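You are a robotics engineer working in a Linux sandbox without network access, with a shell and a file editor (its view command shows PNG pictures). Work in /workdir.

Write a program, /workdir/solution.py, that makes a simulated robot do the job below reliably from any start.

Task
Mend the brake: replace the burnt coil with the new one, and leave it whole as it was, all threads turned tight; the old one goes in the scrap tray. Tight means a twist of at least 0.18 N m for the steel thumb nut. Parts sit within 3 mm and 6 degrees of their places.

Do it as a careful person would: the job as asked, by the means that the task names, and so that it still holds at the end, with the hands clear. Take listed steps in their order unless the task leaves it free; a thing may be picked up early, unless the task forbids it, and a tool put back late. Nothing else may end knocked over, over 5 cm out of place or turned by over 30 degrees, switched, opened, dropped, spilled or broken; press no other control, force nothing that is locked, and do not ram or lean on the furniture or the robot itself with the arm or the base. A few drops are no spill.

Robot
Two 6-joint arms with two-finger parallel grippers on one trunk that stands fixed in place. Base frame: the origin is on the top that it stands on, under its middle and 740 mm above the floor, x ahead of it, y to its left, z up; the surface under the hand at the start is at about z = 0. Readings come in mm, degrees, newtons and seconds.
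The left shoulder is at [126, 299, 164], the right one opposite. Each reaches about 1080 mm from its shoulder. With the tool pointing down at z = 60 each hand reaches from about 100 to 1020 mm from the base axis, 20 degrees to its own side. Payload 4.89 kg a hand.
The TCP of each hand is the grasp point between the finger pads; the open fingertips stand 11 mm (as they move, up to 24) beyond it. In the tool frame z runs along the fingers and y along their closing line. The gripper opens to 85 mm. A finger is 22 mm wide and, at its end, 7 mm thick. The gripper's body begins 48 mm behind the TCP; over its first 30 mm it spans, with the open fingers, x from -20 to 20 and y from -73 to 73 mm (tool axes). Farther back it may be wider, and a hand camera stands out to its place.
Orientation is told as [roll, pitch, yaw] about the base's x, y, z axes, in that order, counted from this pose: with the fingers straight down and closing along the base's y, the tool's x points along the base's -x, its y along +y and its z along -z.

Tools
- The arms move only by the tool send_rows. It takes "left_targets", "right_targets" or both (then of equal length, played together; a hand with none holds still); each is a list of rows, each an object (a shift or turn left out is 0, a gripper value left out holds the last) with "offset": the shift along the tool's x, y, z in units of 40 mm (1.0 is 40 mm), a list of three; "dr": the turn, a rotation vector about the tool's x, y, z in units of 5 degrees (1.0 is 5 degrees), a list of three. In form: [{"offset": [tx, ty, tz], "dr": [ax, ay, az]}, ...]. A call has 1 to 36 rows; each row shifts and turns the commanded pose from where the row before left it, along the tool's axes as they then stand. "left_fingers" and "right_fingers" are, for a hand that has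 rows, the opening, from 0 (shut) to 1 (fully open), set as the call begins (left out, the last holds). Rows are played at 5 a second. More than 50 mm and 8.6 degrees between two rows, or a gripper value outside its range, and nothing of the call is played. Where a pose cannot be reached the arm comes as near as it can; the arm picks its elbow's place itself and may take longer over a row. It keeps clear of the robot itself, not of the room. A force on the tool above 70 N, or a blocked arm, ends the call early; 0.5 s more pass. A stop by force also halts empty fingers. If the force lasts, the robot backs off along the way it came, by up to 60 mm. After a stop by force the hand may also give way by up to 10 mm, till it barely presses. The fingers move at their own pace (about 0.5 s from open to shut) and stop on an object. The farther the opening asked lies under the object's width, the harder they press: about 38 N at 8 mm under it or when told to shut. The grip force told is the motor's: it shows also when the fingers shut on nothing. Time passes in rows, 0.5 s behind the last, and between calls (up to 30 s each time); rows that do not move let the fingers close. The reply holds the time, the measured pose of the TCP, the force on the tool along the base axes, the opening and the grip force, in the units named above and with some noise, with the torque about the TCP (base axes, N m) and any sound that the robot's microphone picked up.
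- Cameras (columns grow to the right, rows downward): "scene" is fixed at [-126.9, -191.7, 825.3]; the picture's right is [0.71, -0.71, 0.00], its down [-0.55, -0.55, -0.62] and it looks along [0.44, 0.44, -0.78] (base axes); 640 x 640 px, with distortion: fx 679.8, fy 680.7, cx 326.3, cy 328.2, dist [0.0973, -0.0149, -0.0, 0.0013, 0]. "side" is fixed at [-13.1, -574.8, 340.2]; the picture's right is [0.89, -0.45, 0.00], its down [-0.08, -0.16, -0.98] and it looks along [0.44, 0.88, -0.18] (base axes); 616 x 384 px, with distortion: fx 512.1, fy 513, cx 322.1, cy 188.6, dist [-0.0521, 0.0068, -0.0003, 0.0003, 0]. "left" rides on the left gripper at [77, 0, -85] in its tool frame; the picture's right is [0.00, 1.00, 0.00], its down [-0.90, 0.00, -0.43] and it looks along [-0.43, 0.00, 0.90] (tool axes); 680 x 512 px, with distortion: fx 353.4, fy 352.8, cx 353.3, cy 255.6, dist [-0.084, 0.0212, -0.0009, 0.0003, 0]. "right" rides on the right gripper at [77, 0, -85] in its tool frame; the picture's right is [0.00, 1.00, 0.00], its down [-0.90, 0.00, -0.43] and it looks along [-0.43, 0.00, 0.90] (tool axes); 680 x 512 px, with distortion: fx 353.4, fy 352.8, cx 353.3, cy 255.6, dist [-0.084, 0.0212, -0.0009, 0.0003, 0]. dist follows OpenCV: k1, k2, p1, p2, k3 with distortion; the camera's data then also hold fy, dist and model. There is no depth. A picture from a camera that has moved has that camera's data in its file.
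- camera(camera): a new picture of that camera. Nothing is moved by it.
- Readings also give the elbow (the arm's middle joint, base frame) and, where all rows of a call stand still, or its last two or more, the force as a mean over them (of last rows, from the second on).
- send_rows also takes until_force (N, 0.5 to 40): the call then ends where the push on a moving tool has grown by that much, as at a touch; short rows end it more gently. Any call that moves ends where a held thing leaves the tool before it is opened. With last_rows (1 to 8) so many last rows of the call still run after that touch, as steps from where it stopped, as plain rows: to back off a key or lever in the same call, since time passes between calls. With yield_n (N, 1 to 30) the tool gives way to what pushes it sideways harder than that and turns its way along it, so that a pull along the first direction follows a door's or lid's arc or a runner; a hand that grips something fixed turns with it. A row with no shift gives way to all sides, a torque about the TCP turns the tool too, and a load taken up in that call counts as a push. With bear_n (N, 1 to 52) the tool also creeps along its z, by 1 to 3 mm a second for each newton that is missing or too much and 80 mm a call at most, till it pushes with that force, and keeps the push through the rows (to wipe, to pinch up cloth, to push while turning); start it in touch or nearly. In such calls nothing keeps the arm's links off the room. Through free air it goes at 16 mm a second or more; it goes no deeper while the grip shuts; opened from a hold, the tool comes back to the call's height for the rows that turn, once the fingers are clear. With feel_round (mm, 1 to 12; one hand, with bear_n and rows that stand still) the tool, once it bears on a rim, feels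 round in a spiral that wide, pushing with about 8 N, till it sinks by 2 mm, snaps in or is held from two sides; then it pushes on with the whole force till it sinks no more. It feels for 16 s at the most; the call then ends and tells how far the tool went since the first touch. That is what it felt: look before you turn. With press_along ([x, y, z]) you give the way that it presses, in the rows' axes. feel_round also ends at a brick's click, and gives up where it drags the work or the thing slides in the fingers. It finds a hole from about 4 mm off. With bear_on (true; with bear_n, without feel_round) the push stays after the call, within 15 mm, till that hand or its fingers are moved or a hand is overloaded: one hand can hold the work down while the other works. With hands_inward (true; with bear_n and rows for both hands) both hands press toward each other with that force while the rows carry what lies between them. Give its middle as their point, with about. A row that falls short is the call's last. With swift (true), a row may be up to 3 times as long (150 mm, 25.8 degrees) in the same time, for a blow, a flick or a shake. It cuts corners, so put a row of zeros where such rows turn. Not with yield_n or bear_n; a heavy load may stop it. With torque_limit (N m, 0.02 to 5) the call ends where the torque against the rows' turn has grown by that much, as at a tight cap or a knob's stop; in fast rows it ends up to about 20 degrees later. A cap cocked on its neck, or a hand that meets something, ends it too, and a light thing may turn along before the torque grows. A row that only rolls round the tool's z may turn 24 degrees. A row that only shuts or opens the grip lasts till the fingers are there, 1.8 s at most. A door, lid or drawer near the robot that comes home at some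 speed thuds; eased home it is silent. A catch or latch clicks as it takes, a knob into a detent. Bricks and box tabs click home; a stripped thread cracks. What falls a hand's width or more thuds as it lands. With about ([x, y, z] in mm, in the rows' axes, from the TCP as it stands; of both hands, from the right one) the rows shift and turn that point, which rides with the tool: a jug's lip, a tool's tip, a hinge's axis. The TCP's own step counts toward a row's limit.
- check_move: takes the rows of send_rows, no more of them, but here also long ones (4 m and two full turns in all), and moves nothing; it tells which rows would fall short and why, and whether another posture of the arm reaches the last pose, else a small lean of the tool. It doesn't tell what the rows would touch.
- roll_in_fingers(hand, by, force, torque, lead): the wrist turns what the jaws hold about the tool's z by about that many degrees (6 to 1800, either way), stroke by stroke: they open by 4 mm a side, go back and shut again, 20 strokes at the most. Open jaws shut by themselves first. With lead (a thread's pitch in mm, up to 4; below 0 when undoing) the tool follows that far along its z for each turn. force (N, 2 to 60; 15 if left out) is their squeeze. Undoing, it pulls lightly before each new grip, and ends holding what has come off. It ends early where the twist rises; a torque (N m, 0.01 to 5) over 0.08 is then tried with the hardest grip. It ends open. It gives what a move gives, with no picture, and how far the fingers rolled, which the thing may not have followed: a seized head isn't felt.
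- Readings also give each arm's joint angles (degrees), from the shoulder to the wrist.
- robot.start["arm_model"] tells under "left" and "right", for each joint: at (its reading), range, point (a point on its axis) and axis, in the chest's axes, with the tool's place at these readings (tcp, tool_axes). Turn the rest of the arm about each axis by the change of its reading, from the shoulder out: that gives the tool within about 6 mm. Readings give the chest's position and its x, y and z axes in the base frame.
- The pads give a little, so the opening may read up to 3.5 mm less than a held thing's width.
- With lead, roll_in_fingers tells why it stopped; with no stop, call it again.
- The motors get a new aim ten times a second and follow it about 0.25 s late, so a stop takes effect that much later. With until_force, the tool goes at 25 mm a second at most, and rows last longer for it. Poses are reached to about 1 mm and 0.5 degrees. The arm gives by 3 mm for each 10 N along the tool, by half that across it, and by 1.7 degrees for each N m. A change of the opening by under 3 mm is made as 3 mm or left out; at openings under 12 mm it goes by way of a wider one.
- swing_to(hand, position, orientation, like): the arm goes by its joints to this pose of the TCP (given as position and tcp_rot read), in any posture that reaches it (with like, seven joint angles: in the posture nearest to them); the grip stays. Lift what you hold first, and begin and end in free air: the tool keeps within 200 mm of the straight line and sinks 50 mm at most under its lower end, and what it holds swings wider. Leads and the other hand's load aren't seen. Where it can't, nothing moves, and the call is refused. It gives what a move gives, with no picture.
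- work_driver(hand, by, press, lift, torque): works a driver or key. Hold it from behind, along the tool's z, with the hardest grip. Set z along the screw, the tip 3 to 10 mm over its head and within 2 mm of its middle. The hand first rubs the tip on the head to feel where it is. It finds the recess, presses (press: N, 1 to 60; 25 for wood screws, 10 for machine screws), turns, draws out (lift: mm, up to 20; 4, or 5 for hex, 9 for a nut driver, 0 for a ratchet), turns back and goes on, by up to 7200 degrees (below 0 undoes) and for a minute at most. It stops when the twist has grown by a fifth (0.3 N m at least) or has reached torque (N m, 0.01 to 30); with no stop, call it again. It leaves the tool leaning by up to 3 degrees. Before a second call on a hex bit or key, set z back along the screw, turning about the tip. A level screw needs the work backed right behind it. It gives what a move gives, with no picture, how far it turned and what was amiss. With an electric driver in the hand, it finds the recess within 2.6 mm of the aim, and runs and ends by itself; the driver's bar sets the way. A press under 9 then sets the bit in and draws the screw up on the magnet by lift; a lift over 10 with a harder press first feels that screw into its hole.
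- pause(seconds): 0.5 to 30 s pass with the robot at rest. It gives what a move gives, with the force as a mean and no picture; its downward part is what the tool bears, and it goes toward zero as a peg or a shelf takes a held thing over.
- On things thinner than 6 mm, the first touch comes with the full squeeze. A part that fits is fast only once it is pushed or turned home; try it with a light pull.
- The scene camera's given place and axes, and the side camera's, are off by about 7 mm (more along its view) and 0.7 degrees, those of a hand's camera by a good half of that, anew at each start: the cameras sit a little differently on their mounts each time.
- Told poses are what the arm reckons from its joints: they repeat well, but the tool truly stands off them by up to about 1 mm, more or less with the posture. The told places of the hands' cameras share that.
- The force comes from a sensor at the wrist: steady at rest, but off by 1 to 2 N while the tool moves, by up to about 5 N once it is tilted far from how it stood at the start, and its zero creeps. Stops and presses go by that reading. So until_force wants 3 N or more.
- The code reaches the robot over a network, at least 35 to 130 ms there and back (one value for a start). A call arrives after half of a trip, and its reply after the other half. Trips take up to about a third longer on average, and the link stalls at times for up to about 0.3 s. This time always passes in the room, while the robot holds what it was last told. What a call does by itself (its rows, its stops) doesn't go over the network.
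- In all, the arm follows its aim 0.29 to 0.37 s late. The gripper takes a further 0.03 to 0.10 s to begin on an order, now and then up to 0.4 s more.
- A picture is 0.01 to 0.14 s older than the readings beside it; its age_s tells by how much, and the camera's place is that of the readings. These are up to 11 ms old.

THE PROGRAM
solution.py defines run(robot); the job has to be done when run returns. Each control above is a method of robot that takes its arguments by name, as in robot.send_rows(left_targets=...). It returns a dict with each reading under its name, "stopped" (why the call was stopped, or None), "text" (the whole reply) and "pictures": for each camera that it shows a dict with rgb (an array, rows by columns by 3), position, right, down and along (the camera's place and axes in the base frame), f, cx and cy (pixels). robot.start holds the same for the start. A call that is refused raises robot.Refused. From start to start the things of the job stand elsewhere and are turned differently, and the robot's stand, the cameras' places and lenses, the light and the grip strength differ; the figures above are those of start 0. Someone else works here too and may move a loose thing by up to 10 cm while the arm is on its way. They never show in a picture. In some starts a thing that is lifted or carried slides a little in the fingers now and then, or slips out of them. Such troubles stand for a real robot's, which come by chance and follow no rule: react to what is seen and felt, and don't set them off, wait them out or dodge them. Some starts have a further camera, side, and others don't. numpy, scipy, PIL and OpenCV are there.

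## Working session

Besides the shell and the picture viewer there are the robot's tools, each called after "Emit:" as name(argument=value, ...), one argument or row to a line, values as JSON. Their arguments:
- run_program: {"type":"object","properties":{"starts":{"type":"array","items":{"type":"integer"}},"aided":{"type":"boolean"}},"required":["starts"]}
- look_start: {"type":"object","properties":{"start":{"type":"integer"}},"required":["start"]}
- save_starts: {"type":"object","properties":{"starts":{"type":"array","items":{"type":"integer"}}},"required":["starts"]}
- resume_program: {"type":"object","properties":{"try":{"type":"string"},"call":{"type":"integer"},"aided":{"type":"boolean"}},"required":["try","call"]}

Start 0 reads:
clock: 0.0
left_position: [391.0, 447.1, 332.9]
left_tcp_rot: [0.0, 0.0, -0.1]
left_contact_force: [0.0, 0.0, 0.0]
left_torque: [0.0, -0.01, 0.01]
left_grip_width: 85.3
left_grip_force: 0.2
left_joint angles: [-28.5, -26.1, 0.0, 111.8, 85.7, 90.0, -28.6]
left_elbow: [-101.0, 325.0, 546.1]
right_position: [386.0, 44.2, 350.9]
right_tcp_rot: [0.1, -0.1, -0.1]
right_contact_force: [0.0, 0.2, 0.1]
right_torque: [-0.02, 0.0, 0.0]
right_grip_width: 85.3
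right_grip_force: 0.1
right_joint angles: [41.3, 8.0, 0.0, 80.9, 88.9, 90.0, 41.3]
right_elbow: [100.0, -376.2, 585.0]
chest position: [-0.0, -0.1, 163.9]
chest axes: [[1.0, -0.0004, 0.0], [0.0004, 1.0, 0.0], [0.0, 0.0, 1.0]]
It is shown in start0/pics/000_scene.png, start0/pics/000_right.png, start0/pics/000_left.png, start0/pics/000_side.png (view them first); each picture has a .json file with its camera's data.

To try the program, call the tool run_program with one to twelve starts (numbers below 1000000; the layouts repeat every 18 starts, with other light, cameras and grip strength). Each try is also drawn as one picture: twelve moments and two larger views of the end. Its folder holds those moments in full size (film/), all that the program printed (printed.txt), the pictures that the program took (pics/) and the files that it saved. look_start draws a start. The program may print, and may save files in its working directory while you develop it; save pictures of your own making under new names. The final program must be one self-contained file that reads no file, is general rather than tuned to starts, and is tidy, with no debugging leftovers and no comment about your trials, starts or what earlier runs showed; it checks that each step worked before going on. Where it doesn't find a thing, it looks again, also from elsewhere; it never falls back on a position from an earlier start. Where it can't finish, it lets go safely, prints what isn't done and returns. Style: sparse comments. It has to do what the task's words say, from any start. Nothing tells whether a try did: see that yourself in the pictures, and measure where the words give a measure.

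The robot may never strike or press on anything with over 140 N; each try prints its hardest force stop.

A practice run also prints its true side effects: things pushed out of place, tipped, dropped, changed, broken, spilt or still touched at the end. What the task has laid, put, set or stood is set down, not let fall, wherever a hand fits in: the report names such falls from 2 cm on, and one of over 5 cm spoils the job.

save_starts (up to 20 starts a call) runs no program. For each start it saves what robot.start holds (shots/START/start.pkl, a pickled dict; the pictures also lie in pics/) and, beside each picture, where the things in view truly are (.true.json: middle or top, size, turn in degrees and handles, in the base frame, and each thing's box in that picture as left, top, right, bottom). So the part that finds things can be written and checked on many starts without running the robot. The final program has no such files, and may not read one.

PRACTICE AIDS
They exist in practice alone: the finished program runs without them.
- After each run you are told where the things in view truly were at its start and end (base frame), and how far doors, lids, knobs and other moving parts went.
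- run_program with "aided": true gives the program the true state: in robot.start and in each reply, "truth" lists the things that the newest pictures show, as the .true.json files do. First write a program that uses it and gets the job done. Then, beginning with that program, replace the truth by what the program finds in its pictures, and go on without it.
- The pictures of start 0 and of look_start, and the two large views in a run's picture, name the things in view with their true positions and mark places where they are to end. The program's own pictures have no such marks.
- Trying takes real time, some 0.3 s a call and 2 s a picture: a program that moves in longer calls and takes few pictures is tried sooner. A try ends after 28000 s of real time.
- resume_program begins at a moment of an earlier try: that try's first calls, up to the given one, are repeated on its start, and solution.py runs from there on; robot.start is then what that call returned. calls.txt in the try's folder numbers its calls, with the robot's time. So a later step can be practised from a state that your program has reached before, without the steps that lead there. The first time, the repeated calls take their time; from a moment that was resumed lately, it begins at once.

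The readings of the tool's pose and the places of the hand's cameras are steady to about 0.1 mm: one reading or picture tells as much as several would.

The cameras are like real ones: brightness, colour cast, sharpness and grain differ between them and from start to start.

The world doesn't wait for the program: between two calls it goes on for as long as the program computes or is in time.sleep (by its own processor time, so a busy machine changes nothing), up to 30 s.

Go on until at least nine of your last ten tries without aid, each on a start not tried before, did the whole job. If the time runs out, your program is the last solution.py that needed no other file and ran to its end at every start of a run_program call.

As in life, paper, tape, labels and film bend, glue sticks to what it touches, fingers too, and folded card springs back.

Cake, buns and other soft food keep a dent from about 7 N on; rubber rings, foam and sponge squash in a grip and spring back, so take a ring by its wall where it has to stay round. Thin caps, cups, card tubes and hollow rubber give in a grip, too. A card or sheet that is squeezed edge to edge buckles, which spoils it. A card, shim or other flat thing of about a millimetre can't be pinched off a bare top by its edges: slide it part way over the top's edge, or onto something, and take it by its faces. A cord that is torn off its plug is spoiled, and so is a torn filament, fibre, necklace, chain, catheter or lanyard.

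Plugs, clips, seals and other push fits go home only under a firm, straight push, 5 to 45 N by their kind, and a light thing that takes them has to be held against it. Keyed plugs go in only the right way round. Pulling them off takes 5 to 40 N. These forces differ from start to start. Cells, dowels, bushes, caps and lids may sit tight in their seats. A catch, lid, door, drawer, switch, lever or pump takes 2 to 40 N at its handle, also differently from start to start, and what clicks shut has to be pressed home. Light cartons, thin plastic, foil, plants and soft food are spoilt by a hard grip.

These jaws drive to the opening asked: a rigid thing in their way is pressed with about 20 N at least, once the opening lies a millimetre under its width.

```bash
cd /workdir; ls -laR . | head -60; cat start0/pics/*.json; nproc; free -g
```

```text
.:
total 16
drwxr-xr-x  4 agent agent 4096 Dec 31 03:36 .
drwxr-xr-x 22 root  root  4096 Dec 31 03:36 ..
drwxr-xr-x  2 agent agent 4096 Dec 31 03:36 pics
drwxr-xr-x  3 agent agent 4096 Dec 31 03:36 start0

./pics:
total 8
drwxr-xr-x 2 agent agent 4096 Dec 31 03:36 .
drwxr-xr-x 4 agent agent 4096 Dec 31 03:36 ..

./start0:
total 12
drwxr-xr-x 3 agent agent 4096 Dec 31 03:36 .
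drwxr-xr-x 4 agent agent 4096 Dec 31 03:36 ..
drwxr-xr-x 2 agent agent 4096 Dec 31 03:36 pics

./start0/pics:
total 1740
drwxr-xr-x 2 agent agent   4096 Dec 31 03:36 .
drwxr-xr-x 3 agent agent   4096 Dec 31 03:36 ..
-rw-r--r-- 1 agent agent    268 Jan  1  1970 000_left.json
-rw-r--r-- 1 agent agent 408236 Jan  1  1970 000_left.png
-rw-r--r-- 1 agent agent    268 Jan  1  1970 000_right.json
-rw-r--r-- 1 agent agent 477162 Jan  1  1970 000_right.png
-rw-r--r-- 1 agent agent    272 Jan  1  1970 000_scene.json
-rw-r--r-- 1 agent agent 587243 Jan  1  1970 000_scene.png
-rw-r--r-- 1 agent agent    274 Jan  1  1970 000_side.json
-rw-r--r-- 1 agent agent 277913 Jan  1  1970 000_side.png
{"position": [314.2, 448.1, 417.5], "right": [0.0002, 1.0, 0.0001], "down": [0.9031, -0.0002, 0.4294], "along": [0.4294, 0.0001, -0.9031], "f": 353.4, "cx": 353.3, "cy": 255.6, "fy": 352.8, "dist": [-0.084, 0.0212, -0.0009, 0.0003, 0], "model": "radial", "age_s": 0.1}{"position": [308.5, 44.5, 435.2], "right": [-0.0002, 1.0, 0.0019], "down": [0.9023, -0.0007, 0.431], "along": [0.431, 0.0018, -0.9023], "f": 353.4, "cx": 353.3, "cy": 255.6, "fy": 352.8, "dist": [-0.084, 0.0212, -0.0009, 0.0003, 0], "model": "radial", "age_s": 0.108}{"position": [-126.9, -191.7, 825.3], "right": [0.7058, -0.7084, 0.0], "down": [-0.5533, -0.5513, -0.6244], "along": [0.4423, 0.4407, -0.7811], "f": 679.8, "cx": 326.3, "cy": 328.2, "fy": 680.7, "dist": [0.0973, -0.0149, -0.0, 0.0013, 0], "model": "radial", "age_s": 0.11}{"position": [-13.1, -574.8, 340.2], "right": [0.8925, -0.451, 0.0], "down": [-0.0831, -0.1644, -0.9829], "along": [0.4433, 0.8772, -0.1842], "f": 512.1, "cx": 322.1, "cy": 188.6, "fy": 513.0, "dist": [-0.0521, 0.0068, -0.0003, 0.0003, 0], "model": "radial", "age_s": 0.114}2
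               total        used        free      shared  buff/cache   available
Mem:               3           0           3           0           0           3
Swap:              0           0           0
```

View /workdir/start0/pics/000_scene.png

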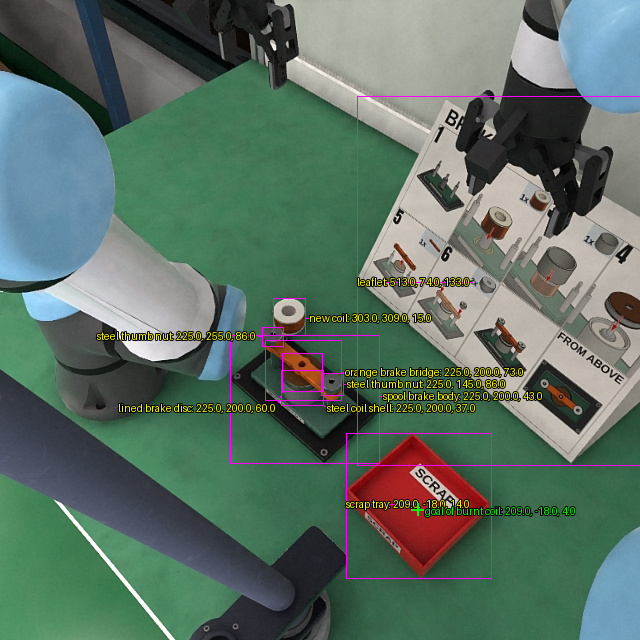

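View /workdir/start0/pics/000_right.png

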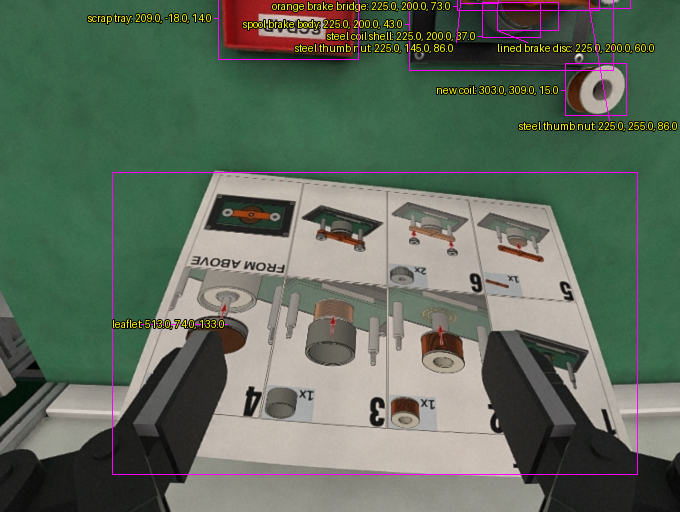

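View /workdir/start0/pics/000_left.png

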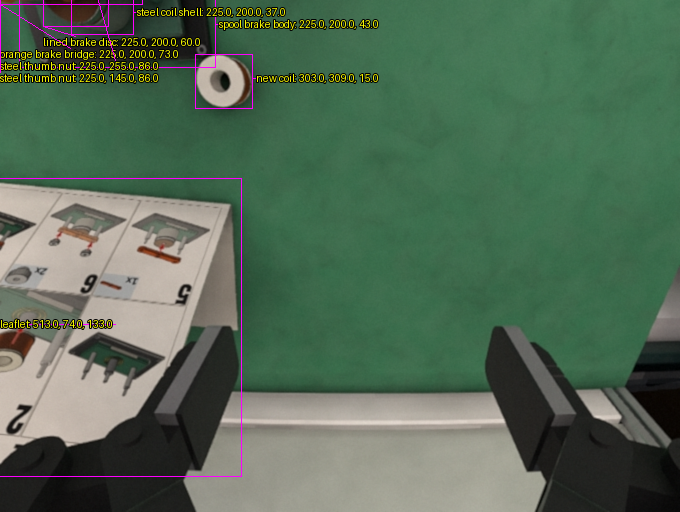

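View /workdir/start0/pics/000_side.png

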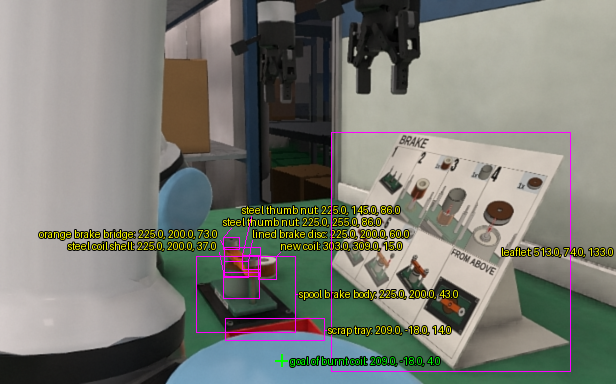

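Emit:
save_starts(
  starts=[0,1,2,3,4,5,6,7,8,9,10,11,12,13,14,15,16,17],
)

```text
shots/0: start.pkl, pics/000_scene.true.json, pics/000_right.true.json, pics/000_left.true.json, pics/000_side.true.json
shots/1: start.pkl, pics/000_scene.true.json, pics/000_right.true.json, pics/000_left.true.json, pics/000_side.true.json
shots/2: start.pkl, pics/000_scene.true.json, pics/000_right.true.json, pics/000_left.true.json, pics/000_side.true.json
shots/3: start.pkl, pics/000_scene.true.json, pics/000_right.true.json, pics/000_left.true.json, pics/000_side.true.json
shots/4: start.pkl, pics/000_scene.true.json, pics/000_right.true.json, pics/000_left.true.json, pics/000_side.true.json
shots/5: start.pkl, pics/000_scene.true.json, pics/000_right.true.json, pics/000_left.true.json, pics/000_side.true.json
shots/6: start.pkl, pics/000_scene.true.json, pics/000_right.true.json, pics/000_left.true.json, pics/000_side.true.json
shots/7: start.pkl, pics/000_scene.true.json, pics/000_right.true.json, pics/000_left.true.json, pics/000_side.true.json
shots/8: start.pkl, pics/000_scene.true.json, pics/000_right.true.json, pics/000_left.true.json, pics/000_side.true.json
shots/9: start.pkl, pics/000_scene.true.json, pics/000_right.true.json, pics/000_left.true.json, pics/000_side.true.json
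shots/10: start.pkl, pics/000_scene.true.json, pics/000_right.true.json, pics/000_left.true.json, pics/000_side.true.json
shots/11: start.pkl, pics/000_scene.true.json, pics/000_right.true.json, pics/000_left.true.json, pics/000_side.true.json
shots/12: start.pkl, pics/000_scene.true.json, pics/000_right.true.json, pics/000_left.true.json, pics/000_side.true.json
shots/13: start.pkl, pics/000_scene.true.json, pics/000_right.true.json, pics/000_left.true.json, pics/000_side.true.json
shots/14: start.pkl, pics/000_scene.true.json, pics/000_right.true.json, pics/000_left.true.json, pics/000_side.true.json
shots/15: start.pkl, pics/000_scene.true.json, pics/000_right.true.json, pics/000_left.true.json, pics/000_side.true.json
shots/16: start.pkl, pics/000_scene.true.json, pics/000_right.true.json, pics/000_left.true.json, pics/000_side.true.json
shots/17: start.pkl, pics/000_scene.true.json, pics/000_right.true.json, pics/000_left.true.json, pics/000_side.true.json
```

```bash
cd /workdir; ls -R shots | head -40; cat shots/0/pics/*scene.true.json; python3 -c "import cv2, scipy, numpy, sys; print(cv2.__version__, scipy.__version__, numpy.__version__, sys.version)"; pip list 2>/dev/null
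```

```text
shots:
0
1
10
11
12
13
14
15
16
17
2
3
4
5
6
7
8
9

shots/0:
pics
start.pkl

shots/0/pics:
000_left.json
000_left.png
000_left.true.json
000_right.json
000_right.png
000_right.true.json
000_scene.json
000_scene.png
000_scene.true.json
000_side.json
000_side.png
000_side.true.json

shots/1:
pics
{"time_s": 0.0, "things": [{"name": "spool brake body", "centre": [225.0, 200.0, 43.0], "size": [190.0, 110.0, 86.0], "yaw": -90.0, "tilt": 0, "foot_top_z": [0.0, 86.0], "box": [230, 335, 379, 463]}, {"name": "new coil", "centre": [303.0, 309.0, 15.0], "size": [48.0, 48.0, 30.0], "yaw": -17.0, "tilt": 0, "foot_top_z": [0.0, 30.0], "box": [273, 298, 305, 335]}, {"name": "steel coil shell", "centre": [225.0, 200.0, 37.0], "size": [57.0, 57.0, 34.0], "yaw": -90.0, "tilt": 0, "foot_top_z": [20.0, 54.0], "box": [281, 370, 323, 405]}, {"name": "lined brake disc", "centre": [225.0, 200.0, 60.0], "size": [54.0, 54.0, 12.0], "yaw": -90.0, "tilt": 0, "foot_top_z": [54.0, 66.0], "box": [282, 353, 322, 391]}, {"name": "orange brake bridge", "centre": [225.0, 200.0, 73.0], "size": [134.0, 24.0, 10.0], "yaw": -90.0, "tilt": 0, "foot_top_z": [68.0, 78.0], "box": [265, 340, 341, 400]}, {"name": "steel thumb nut", "centre": [225.0, 255.0, 86.0], "size": [26.0, 26.0, 16.0], "yaw": -90.0, "tilt": 0, "foot_top_z": [78.0, 94.0], "box": [262, 327, 283, 346]}, {"name": "steel thumb nut", "centre": [225.0, 145.0, 86.0], "size": [26.0, 26.0, 16.0], "yaw": -90.0, "tilt": 0, "foot_top_z": [78.0, 94.0], "box": [321, 373, 343, 395]}, {"name": "scrap tray", "top": [209.0, -18.0, 4.0], "size": [122.0, 112.0], "yaw": -94.0}, {"name": "leaflet", "centre": [513.0, 74.0, 133.0], "size": [420.0, 193.0, 265.0], "yaw": -96.0, "tilt": 0, "foot_top_z": [0.0, 265.0], "box": [357, 96, 661, 465]}, {"name": "scrap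 tray", "centre": [209.0, -18.0, 14.0], "size": [130.0, 120.0, 28.0], "yaw": -94.0, "tilt": 0, "foot_top_z": [0.0, 28.0], "box": [346, 433, 491, 578]}]}4.12.0 1.16.1 2.3.5 3.13.15 (main, Aug  5 2026, 12:25:43) [GCC 15.3.0]
```

```bash
cd /workdir; cat > show.py <<'E'
import json,pickle,glob,sys,numpy as np
for s in range(18):
    d=pickle.load(open(f'shots/{s}/start.pkl','rb'))
    print('==',s,d['left_position'],d['right_position'],d['left_tcp_rot'],d['right_tcp_rot'],list(d['pictures']), d['chest position'], d['pictures']['scene']['position'])
    seen={}
    for f in glob.glob(f'shots/{s}/pics/*.true.json'):
        for t in json.load(open(f))['things']:
            if 'centre' in t: seen[(t['name'],tuple(t['centre']))]=t
    for k,t in sorted(seen.items()):
        print('   ',t['name'],t['centre'],t['size'],t['yaw'])
d=pickle.load(open(f'shots/0/start.pkl','rb'))
for k,v in d.items():
    if k!='pictures': print(k,v)
print({k:(v if k!='rgb' else v.shape) for k,v in d['pictures']['left'].items()})
E
python3 show.py
```

```text
== 0 [391.0, 447.1, 332.9] [386.0, 44.2, 350.9] [0.0, 0.0, -0.1] [0.1, -0.1, -0.1] ['scene', 'right', 'left', 'side'] [-0.0, -0.1, 163.9] [-126.9 -191.7  825.3]
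    leaflet [513.0, 74.0, 133.0] [420.0, 193.0, 265.0] -96.0
    lined brake disc [225.0, 200.0, 60.0] [54.0, 54.0, 12.0] -90.0
    new coil [303.0, 309.0, 15.0] [48.0, 48.0, 30.0] -17.0
    orange brake bridge [225.0, 200.0, 73.0] [134.0, 24.0, 10.0] -90.0
    scrap tray [209.0, -18.0, 14.0] [130.0, 120.0, 28.0] -94.0
    spool brake body [225.0, 200.0, 43.0] [190.0, 110.0, 86.0] -90.0
    steel coil shell [225.0, 200.0, 37.0] [57.0, 57.0, 34.0] -90.0
    steel thumb nut [225.0, 145.0, 86.0] [26.0, 26.0, 16.0] -90.0
    steel thumb nut [225.0, 255.0, 86.0] [26.0, 26.0, 16.0] -90.0
== 1 [501.8, 532.9, 328.4] [385.5, 44.4, 357.2] [0.0, -0.1, 0.0] [0.1, 0.0, -0.1] ['scene', 'right', 'left', 'side'] [-0.0, 0.1, 164.0] [-185.3 -361.4  957.1]
    leaflet [523.0, 187.0, 133.0] [420.0, 193.0, 265.0] -81.0
    lined brake disc [175.0, 100.0, 60.0] [54.0, 54.0, 12.0] -90.0
    new coil [110.0, 241.0, 15.0] [48.0, 48.0, 30.0] -40.0
    orange brake bridge [175.0, 100.0, 73.0] [134.0, 24.0, 10.0] -90.0
    spool brake body [175.0, 100.0, 43.0] [190.0, 110.0, 86.0] -90.0
    steel coil shell [175.0, 100.0, 37.0] [57.0, 57.0, 34.0] -90.0
    steel thumb nut [175.0, 45.0, 86.0] [26.0, 26.0, 16.0] -90.0
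    steel thumb nut [175.0, 155.0, 86.0] [26.0, 26.0, 16.0] -90.0
== 2 [486.7, 465.6, 357.9] [387.9, -23.9, 373.2] [0.0, 0.0, 0.0] [0.1, -0.1, 0.0] ['scene', 'right', 'left', 'side'] [-0.0, -0.1, 163.9] [803.4 420.5 819.4]
    leaflet [631.0, 43.0, 133.0] [420.0, 193.0, 265.0] -96.0
    lined brake disc [225.0, 50.0, 60.0] [54.0, 54.0, 12.0] -90.0
    new coil [94.0, 276.0, 15.0] [48.0, 48.0, 30.0] 46.0
    orange brake bridge [225.0, 50.0, 73.0] [134.0, 24.0, 10.0] -90.0
    scrap tray [170.0, -148.0, 14.0] [130.0, 120.0, 28.0] -80.0
    spool brake body [225.0, 50.0, 43.0] [190.0, 110.0, 86.0] -90.0
    steel coil shell [225.0, 50.0, 37.0] [57.0, 57.0, 34.0] -90.0
    steel thumb nut [225.0, -5.0, 86.0] [26.0, 26.0, 16.0] -90.0
    steel thumb nut [225.0, 105.0, 86.0] [26.0, 26.0, 16.0] -90.0
== 3 [515.0, 538.8, 284.5] [561.0, -10.5, 317.4] [0.0, 0.0, 0.0] [0.0, -0.1, 0.0] ['scene', 'right', 'left', 'side'] [0.0, -0.2, 164.0] [-261.2 -353.8  622.1]
    leaflet [587.0, 145.0, 133.0] [420.0, 193.0, 265.0] -108.0
    lined brake disc [275.0, 100.0, 60.0] [54.0, 54.0, 12.0] -90.0
    new coil [304.0, 238.0, 15.0] [48.0, 48.0, 30.0] 22.0
    orange brake bridge [275.0, 100.0, 73.0] [134.0, 24.0, 10.0] -90.0
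    spool brake body [275.0, 100.0, 43.0] [190.0, 110.0, 86.0] -90.0
    steel coil shell [275.0, 100.0, 37.0] [57.0, 57.0, 34.0] -90.0
    steel thumb nut [275.0, 45.0, 86.0] [26.0, 26.0, 16.0] -90.0
    steel thumb nut [275.0, 155.0, 86.0] [26.0, 26.0, 16.0] -90.0
== 4 [555.1, 370.6, 349.7] [554.4, -87.2, 316.3] [-0.1, 0.0, 0.1] [0.0, 0.0, 0.0] ['scene', 'right', 'left', 'side'] [0.0, -0.1, 163.8] [-221.6 -401.9  826.3]
    leaflet [536.0, 189.0, 133.0] [420.0, 193.0, 265.0] -93.0
    lined brake disc [225.0, 50.0, 60.0] [54.0, 54.0, 12.0] -90.0
    new coil [282.0, 265.0, 15.0] [48.0, 48.0, 30.0] 91.0
    orange brake bridge [225.0, 50.0, 73.0] [134.0, 24.0, 10.0] -90.0
    spool brake body [225.0, 50.0, 43.0] [190.0, 110.0, 86.0] -90.0
    steel coil shell [225.0, 50.0, 37.0] [57.0, 57.0, 34.0] -90.0
    steel thumb nut [225.0, -5.0, 86.0] [26.0, 26.0, 16.0] -90.0
    steel thumb nut [225.0, 105.0, 86.0] [26.0, 26.0, 16.0] -90.0
== 5 [532.6, 481.4, 308.7] [550.3, -107.6, 321.6] [-0.1, 0.1, 0.0] [0.0, 0.0, 0.1] ['scene', 'right', 'left', 'side'] [-0.0, -0.1, 164.0] [ 142.  -364.1  893. ]
    leaflet [630.0, 6.0, 133.0] [420.0, 193.0, 265.0] -82.0
    lined brake disc [275.0, 100.0, 60.0] [54.0, 54.0, 12.0] -90.0
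    new coil [402.0, 171.0, 15.0] [48.0, 48.0, 30.0] -56.0
    orange brake bridge [275.0, 100.0, 73.0] [134.0, 24.0, 10.0] -90.0
    scrap tray [271.0, -75.0, 14.0] [130.0, 120.0, 28.0] -95.0
    spool brake body [275.0, 100.0, 43.0] [190.0, 110.0, 86.0] -90.0
    steel coil shell [275.0, 100.0, 37.0] [57.0, 57.0, 34.0] -90.0
    steel thumb nut [275.0, 45.0, 86.0] [26.0, 26.0, 16.0] -90.0
    steel thumb nut [275.0, 155.0, 86.0] [26.0, 26.0, 16.0] -90.0
== 6 [477.9, 593.0, 283.2] [388.1, 11.5, 369.5] [0.0, 0.0, -0.1] [0.0, 0.0, 0.0] ['scene', 'right', 'left', 'side'] [0.1, -0.1, 163.9] [-467.4 -347.2 1003. ]
    leaflet [592.0, 201.0, 133.0] [420.0, 193.0, 265.0] -107.0
    lined brake disc [225.0, 150.0, 60.0] [54.0, 54.0, 12.0] -90.0
    new coil [213.0, 296.0, 15.0] [48.0, 48.0, 30.0] 19.0
    orange brake bridge [225.0, 150.0, 73.0] [134.0, 24.0, 10.0] -90.0
    scrap tray [323.0, -54.0, 14.0] [130.0, 120.0, 28.0] -59.0
    spool brake body [225.0, 150.0, 43.0] [190.0, 110.0, 86.0] -90.0
    steel coil shell [225.0, 150.0, 37.0] [57.0, 57.0, 34.0] -90.0
    steel thumb nut [225.0, 95.0, 86.0] [26.0, 26.0, 16.0] -90.0
    steel thumb nut [225.0, 205.0, 86.0] [26.0, 26.0, 16.0] -90.0
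== 7 [465.1, 620.8, 293.1] [380.9, 75.4, 370.7] [0.2, -0.1, -0.2] [0.0, 0.0, 0.0] ['scene', 'right', 'left', 'side'] [-0.1, 0.1, 164.0] [ 429.5 -527.7  682.7]
    leaflet [652.0, 102.0, 133.0] [420.0, 193.0, 265.0] -73.0
    lined brake disc [275.0, 200.0, 60.0] [54.0, 54.0, 12.0] -90.0
    new coil [175.0, 289.0, 15.0] [48.0, 48.0, 30.0] 66.0
    orange brake bridge [275.0, 200.0, 73.0] [134.0, 24.0, 10.0] -90.0
    scrap tray [345.0, -68.0, 14.0] [130.0, 120.0, 28.0] -101.0
    spool brake body [275.0, 200.0, 43.0] [190.0, 110.0, 86.0] -90.0
    steel coil shell [275.0, 200.0, 37.0] [57.0, 57.0, 34.0] -90.0
    steel thumb nut [275.0, 145.0, 86.0] [26.0, 26.0, 16.0] -90.0
    steel thumb nut [275.0, 255.0, 86.0] [26.0, 26.0, 16.0] -90.0
== 8 [416.1, 568.9, 332.5] [388.4, 16.8, 375.9] [0.0, 0.0, 0.0] [0.1, 0.0, 0.0] ['scene', 'right', 'left', 'side'] [0.1, 0.0, 164.1] [ -84.9 -249.   842.3]
    leaflet [554.0, 317.0, 133.0] [420.0, 193.0, 265.0] -93.0
    lined brake disc [225.0, 200.0, 60.0] [54.0, 54.0, 12.0] -90.0
    new coil [387.0, 266.0, 15.0] [48.0, 48.0, 30.0] 48.0
    orange brake bridge [225.0, 200.0, 73.0] [134.0, 24.0, 10.0] -90.0
    scrap tray [185.0, -7.0, 14.0] [130.0, 120.0, 28.0] -64.0
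    spool brake body [225.0, 200.0, 43.0] [190.0, 110.0, 86.0] -90.0
    steel coil shell [225.0, 200.0, 37.0] [57.0, 57.0, 34.0] -90.0
    steel thumb nut [225.0, 145.0, 86.0] [26.0, 26.0, 16.0] -90.0
    steel thumb nut [225.0, 255.0, 86.0] [26.0, 26.0, 16.0] -90.0
== 9 [496.0, 631.2, 336.6] [383.4, 62.6, 378.3] [0.0, 0.0, 0.0] [0.1, 0.0, 0.0] ['scene', 'right', 'left', 'side'] [-0.1, -0.0, 164.0] [799.8 539.9 874.9]
    leaflet [514.0, 36.0, 133.0] [420.0, 193.0, 265.0] -81.0
    lined brake disc [225.0, 150.0, 60.0] [54.0, 54.0, 12.0] -90.0
    new coil [235.0, 308.0, 15.0] [48.0, 48.0, 30.0] 45.0
    orange brake bridge [225.0, 150.0, 73.0] [134.0, 24.0, 10.0] -90.0
    spool brake body [225.0, 150.0, 43.0] [190.0, 110.0, 86.0] -90.0
    steel coil shell [225.0, 150.0, 37.0] [57.0, 57.0, 34.0] -90.0
    steel thumb nut [225.0, 95.0, 86.0] [26.0, 26.0, 16.0] -90.0
    steel thumb nut [225.0, 205.0, 86.0] [26.0, 26.0, 16.0] -90.0
== 10 [491.6, 524.5, 337.4] [474.7, 2.4, 284.9] [0.0, 0.0, 0.0] [0.0, 0.0, 0.0] ['scene', 'right', 'left', 'side'] [0.0, 0.1, 163.8] [ 351.6 -923.1  819.4]
    leaflet [570.0, -16.0, 133.0] [420.0, 193.0, 265.0] -82.0
    lined brake disc [175.0, 100.0, 60.0] [54.0, 54.0, 12.0] -90.0
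    new coil [299.0, 178.0, 15.0] [48.0, 48.0, 30.0] -12.0
    orange brake bridge [175.0, 100.0, 73.0] [134.0, 24.0, 10.0] -90.0
    scrap tray [257.0, -73.0, 14.0] [130.0, 120.0, 28.0] -53.0
    spool brake body [175.0, 100.0, 43.0] [190.0, 110.0, 86.0] -90.0
    steel coil shell [175.0, 100.0, 37.0] [57.0, 57.0, 34.0] -90.0
    steel thumb nut [175.0, 45.0, 86.0] [26.0, 26.0, 16.0] -90.0
    steel thumb nut [175.0, 155.0, 86.0] [26.0, 26.0, 16.0] -90.0
== 11 [532.2, 366.1, 335.5] [550.8, -105.3, 337.9] [0.0, 0.0, 0.0] [0.0, 0.0, 0.0] ['scene', 'right', 'left', 'side'] [0.0, -0.1, 164.0] [  37.1 1064.5  907.2]
    leaflet [562.0, -13.0, 133.0] [420.0, 193.0, 265.0] -99.0
    lined brake disc [225.0, 50.0, 60.0] [54.0, 54.0, 12.0] -90.0
    new coil [315.0, 104.0, 15.0] [48.0, 48.0, 30.0] 54.0
    orange brake bridge [225.0, 50.0, 73.0] [134.0, 24.0, 10.0] -90.0
    spool brake body [225.0, 50.0, 43.0] [190.0, 110.0, 86.0] -90.0
    steel coil shell [225.0, 50.0, 37.0] [57.0, 57.0, 34.0] -90.0
    steel thumb nut [225.0, -5.0, 86.0] [26.0, 26.0, 16.0] -90.0
    steel thumb nut [225.0, 105.0, 86.0] [26.0, 26.0, 16.0] -90.0
== 12 [426.1, 487.8, 290.6] [384.6, 59.0, 326.2] [0.1, 0.0, 0.0] [0.0, 0.1, 0.0] ['scene', 'right', 'left', 'side'] [-0.1, -0.0, 163.9] [757.2 588.6 799. ]
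    leaflet [614.0, 47.0, 133.0] [420.0, 193.0, 265.0] -82.0
    lined brake disc [225.0, 150.0, 60.0] [54.0, 54.0, 12.0] -90.0
    new coil [293.0, 265.0, 15.0] [48.0, 48.0, 30.0] -77.0
    orange brake bridge [225.0, 150.0, 73.0] [134.0, 24.0, 10.0] -90.0
    scrap tray [345.0, -58.0, 14.0] [130.0, 120.0, 28.0] -90.0
    spool brake body [225.0, 150.0, 43.0] [190.0, 110.0, 86.0] -90.0
    steel coil shell [225.0, 150.0, 37.0] [57.0, 57.0, 34.0] -90.0
    steel thumb nut [225.0, 95.0, 86.0] [26.0, 26.0, 16.0] -90.0
    steel thumb nut [225.0, 205.0, 86.0] [26.0, 26.0, 16.0] -90.0
== 13 [525.8, 539.9, 360.8] [513.4, -281.8, 272.0] [0.0, 0.0, 0.0] [0.0, 0.0, 0.0] ['scene', 'right', 'left', 'side'] [0.1, -0.0, 164.2] [-1133.1  1462.6  1421. ]
    leaflet [462.0, 103.0, 133.0] [420.0, 193.0, 265.0] -81.0
    lined brake disc [125.0, 50.0, 60.0] [54.0, 54.0, 12.0] -90.0
    new coil [116.0, 256.0, 15.0] [48.0, 48.0, 30.0] 14.0
    orange brake bridge [125.0, 50.0, 73.0] [134.0, 24.0, 10.0] -90.0
    spool brake body [125.0, 50.0, 43.0] [190.0, 110.0, 86.0] -90.0
    steel coil shell [125.0, 50.0, 37.0] [57.0, 57.0, 34.0] -90.0
    steel thumb nut [125.0, -5.0, 86.0] [26.0, 26.0, 16.0] -90.0
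    steel thumb nut [125.0, 105.0, 86.0] [26.0, 26.0, 16.0] -90.0
== 14 [462.4, 531.9, 276.7] [473.4, 33.9, 309.9] [0.0, 0.0, 0.0] [0.0, 0.0, 0.0] ['scene', 'right', 'left', 'side'] [0.1, 0.1, 164.0] [775.  399.2 844.9]
    leaflet [659.0, 115.0, 133.0] [420.0, 193.0, 265.0] -92.0
    lined brake disc [275.0, 200.0, 60.0] [54.0, 54.0, 12.0] -90.0
    new coil [225.0, 430.0, 15.0] [48.0, 48.0, 30.0] 80.0
    orange brake bridge [275.0, 200.0, 73.0] [134.0, 24.0, 10.0] -90.0
    scrap tray [264.0, -54.0, 14.0] [130.0, 120.0, 28.0] -83.0
    spool brake body [275.0, 200.0, 43.0] [190.0, 110.0, 86.0] -90.0
    steel coil shell [275.0, 200.0, 37.0] [57.0, 57.0, 34.0] -90.0
    steel thumb nut [275.0, 145.0, 86.0] [26.0, 26.0, 16.0] -90.0
    steel thumb nut [275.0, 255.0, 86.0] [26.0, 26.0, 16.0] -90.0
== 15 [532.5, 569.0, 379.3] [382.7, 65.4, 326.2] [0.0, 0.0, -0.1] [0.0, 0.0, 0.0] ['scene', 'right', 'left', 'side'] [0.0, 0.1, 164.0] [ -19.7 -879.2  822.3]
    leaflet [620.0, 87.0, 133.0] [420.0, 193.0, 265.0] -84.0
    lined brake disc [275.0, 200.0, 60.0] [54.0, 54.0, 12.0] -90.0
    new coil [161.0, 266.0, 15.0] [48.0, 48.0, 30.0] -70.0
    orange brake bridge [275.0, 200.0, 73.0] [134.0, 24.0, 10.0] -90.0
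    scrap tray [276.0, -56.0, 14.0] [130.0, 120.0, 28.0] -83.0
    spool brake body [275.0, 200.0, 43.0] [190.0, 110.0, 86.0] -90.0
    steel coil shell [275.0, 200.0, 37.0] [57.0, 57.0, 34.0] -90.0
    steel thumb nut [275.0, 145.0, 86.0] [26.0, 26.0, 16.0] -90.0
    steel thumb nut [275.0, 255.0, 86.0] [26.0, 26.0, 16.0] -90.0
== 16 [456.1, 574.8, 339.0] [384.2, 55.7, 379.3] [0.0, 0.0, 0.0] [0.0, 0.0, 0.0] ['scene', 'right', 'left', 'side'] [0.1, -0.2, 163.9] [-100.5   15.3  832.5]
    leaflet [572.0, 181.0, 133.0] [420.0, 193.0, 265.0] -85.0
    lined brake disc [225.0, 150.0, 60.0] [54.0, 54.0, 12.0] -90.0
    new coil [205.0, 427.0, 15.0] [48.0, 48.0, 30.0] -94.0
    orange brake bridge [225.0, 150.0, 73.0] [134.0, 24.0, 10.0] -90.0
    spool brake body [225.0, 150.0, 43.0] [190.0, 110.0, 86.0] -90.0
    steel coil shell [225.0, 150.0, 37.0] [57.0, 57.0, 34.0] -90.0
    steel thumb nut [225.0, 95.0, 86.0] [26.0, 26.0, 16.0] -90.0
    steel thumb nut [225.0, 205.0, 86.0] [26.0, 26.0, 16.0] -90.0
== 17 [471.6, 616.4, 381.7] [385.1, 48.2, 349.0] [0.0, 0.0, 0.0] [0.0, 0.0, 0.0] ['scene', 'right', 'left', 'side'] [0.1, -0.1, 164.0] [ 449.2 -556.6  719.1]
    leaflet [532.0, 193.0, 133.0] [420.0, 193.0, 265.0] -90.0
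    lined brake disc [225.0, 150.0, 60.0] [54.0, 54.0, 12.0] -90.0
    new coil [370.0, 185.0, 15.0] [48.0, 48.0, 30.0] 103.0
    orange brake bridge [225.0, 150.0, 73.0] [134.0, 24.0, 10.0] -90.0
    scrap tray [173.0, -128.0, 14.0] [130.0, 120.0, 28.0] -91.0
    spool brake body [225.0, 150.0, 43.0] [190.0, 110.0, 86.0] -90.0
    steel coil shell [225.0, 150.0, 37.0] [57.0, 57.0, 34.0] -90.0
    steel thumb nut [225.0, 95.0, 86.0] [26.0, 26.0, 16.0] -90.0
    steel thumb nut [225.0, 205.0, 86.0] [26.0, 26.0, 16.0] -90.0
stopped None
text clock: 0.0
left_position: [391.0, 447.1, 332.9]
left_tcp_rot: [0.0, 0.0, -0.1]
left_contact_force: [0.0, 0.0, 0.0]
left_torque: [0.0, -0.01, 0.01]
left_grip_width: 85.3
left_grip_force: 0.2
left_joint angles: [-28.5, -26.1, 0.0, 111.8, 85.7, 90.0, -28.6]
left_elbow: [-101.0, 325.0, 546.1]
right_position: [386.0, 44.2, 350.9]
right_tcp_rot: [0.1, -0.1, -0.1]
right_contact_force: [0.0, 0.2, 0.1]
right_torque: [-0.02, 0.0, 0.0]
right_grip_width: 85.3
right_grip_force: 0.1
right_joint angles: [41.3, 8.0, 0.0, 80.9, 88.9, 90.0, 41.3]
right_elbow: [100.0, -376.2, 585.0]
chest position: [-0.0, -0.1, 163.9]
chest axes: [[1.0, -0.0004, 0.0], [0.0004, 1.0, 0.0], [0.0, 0.0, 1.0]]
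clock 0.0
left_position [391.0, 447.1, 332.9]
left_tcp_rot [0.0, 0.0, -0.1]
left_contact_force [0.0, 0.0, 0.0]
left_torque [0.0, -0.01, 0.01]
left_grip_width 85.3
left_grip_force 0.2
left_joint angles [-28.5, -26.1, 0.0, 111.8, 85.7, 90.0, -28.6]
left_elbow [-101.0, 325.0, 546.1]
right_position [386.0, 44.2, 350.9]
right_tcp_rot [0.1, -0.1, -0.1]
right_contact_force [0.0, 0.2, 0.1]
right_torque [-0.02, 0.0, 0.0]
right_grip_width 85.3
right_grip_force 0.1
right_joint angles [41.3, 8.0, 0.0, 80.9, 88.9, 90.0, 41.3]
right_elbow [100.0, -376.2, 585.0]
chest position [-0.0, -0.1, 163.9]
chest axes [[1.0, -0.0004, 0.0], [0.0004, 1.0, 0.0], [0.0, 0.0, 1.0]]
arm_model {'left': {'at': [-28.51, -26.1, 0.01, 111.83, 85.71, 89.99, -28.56], 'range': [[-170.0, 170.0], [-95.0, 112.0], [0.0, 0.0], [2.0, 164.0], [-66.0, 273.0], [-170.0, 170.0], [-175.0, 175.0]], 'point': [[60.0, 420.0, 0.0], [125.9, 298.7, 0.0], [125.9, 298.7, 0.0], [-101.0, 324.6, 381.7], [242.5, 511.2, 410.9], [303.2, 399.6, 410.9], [391.0, 447.3, 310.8]], 'axis': [[0.0, 0.0, -1.0], [-0.4774, 0.8787, 0.0], [0.0, 0.0, 0.0], [-0.4774, 0.8787, 0.0], [0.4774, -0.8787, 0.0], [0.8787, 0.4774, -0.0004], [0.0003, 0.0004, 1.0]], 'slides': [False, False, False, False, False, False, False], 'tcp': [391.0, 447.3, 168.8], 'tool_axes': [[-1.0, 0.0008, 0.0003], [0.0008, 1.0, -0.0004], [-0.0003, -0.0004, -1.0]]}, 'right': {'at': [41.27, 7.98, 0.0, 80.85, 88.92, 89.99, 41.3], 'range': [[-170.0, 170.0], [-95.0, 112.0], [0.0, 0.0], [2.0, 164.0], [-66.0, 273.0], [-170.0, 170.0], [-175.0, 175.0]], 'point': [[60.0, -420.0, 0.0], [-31.0, -316.3, 0.0], [-31.0, -316.3, 0.0], [99.7, -375.8, 420.9], [394.3, -117.3, 428.9], [310.6, -21.9, 428.9], [385.8, 44.2, 329.1]], 'axis': [[0.0, 0.0, 1.0], [-0.6596, 0.7516, 0.0], [0.0, 0.0, 0.0], [-0.6596, 0.7516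, 0.0], [0.6596, -0.7516, 0.0], [-0.7516, -0.6596, -0.0016], [0.001, 0.0012, -1.0]], 'slides': [False, False, False, False, False, False, False], 'tcp': [386.0, 44.4, 187.0], 'tool_axes': [[-1.0, 0.0005, -0.001], [0.0005, 1.0, 0.0012], [0.001, 0.0012, -1.0]]}}
{'position': array([314.2, 448.1, 417.5]), 'right': array([2.e-04, 1.e+00, 1.e-04]), 'down': array([ 9.031e-01, -2.000e-04,  4.294e-01]), 'along': array([ 4.294e-01,  1.000e-04, -9.031e-01]), 'f': 353.4, 'cx': 353.3, 'cy': 255.6, 'fy': 352.8, 'dist': array([-0.084 ,  0.0212, -0.0009,  0.0003,  0.    ]), 'model': 'radial', 'age_s': 0.1, 'rgb': (512, 680, 3)}
```

```bash
cd /workdir; cat > mont.py <<'E'
import cv2,numpy as np,sys
def mont(files,cols,scale,out,labels=None):
    ims=[]
    for i,f in enumerate(files):
        im=cv2.imread(f) if isinstance(f,str) else f
        im=cv2.resize(im,None,fx=scale,fy=scale,interpolation=cv2.INTER_AREA if scale<1 else cv2.INTER_CUBIC)
        cv2.putText(im,labels[i] if labels else str(i),(5,18),0,0.6,(0,255,255),2)
        ims.append(im)
    h=max(i.shape[0] for i in ims);w=max(i.shape[1] for i in ims)
    rows=(len(ims)+cols-1)//cols
    M=np.zeros((rows*h,cols*w,3),np.uint8)
    for i,im in enumerate(ims):
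        M[i//cols*h:i//cols*h+im.shape[0],i%cols*w:i%cols*w+im.shape[1]]=im
    cv2.imwrite(out,M)
if __name__=='__main__':
    mont(sys.argv[4:],int(sys.argv[1]),float(sys.argv[2]),sys.argv[3],[f.split('/')[-1][:-4] for f in sys.argv[4:]])
E
mkdir -p v; python3 -c "
from mont import *
mont([f'shots/{s}/pics/000_scene.png' for s in range(9)],3,0.8,'v/a.png')
mont([f'shots/{s}/pics/000_scene.png' for s in range(9,18)],3,0.8,'v/b.png',[str(s) for s in range(9,18)])
"
```

```text
(no output)
```

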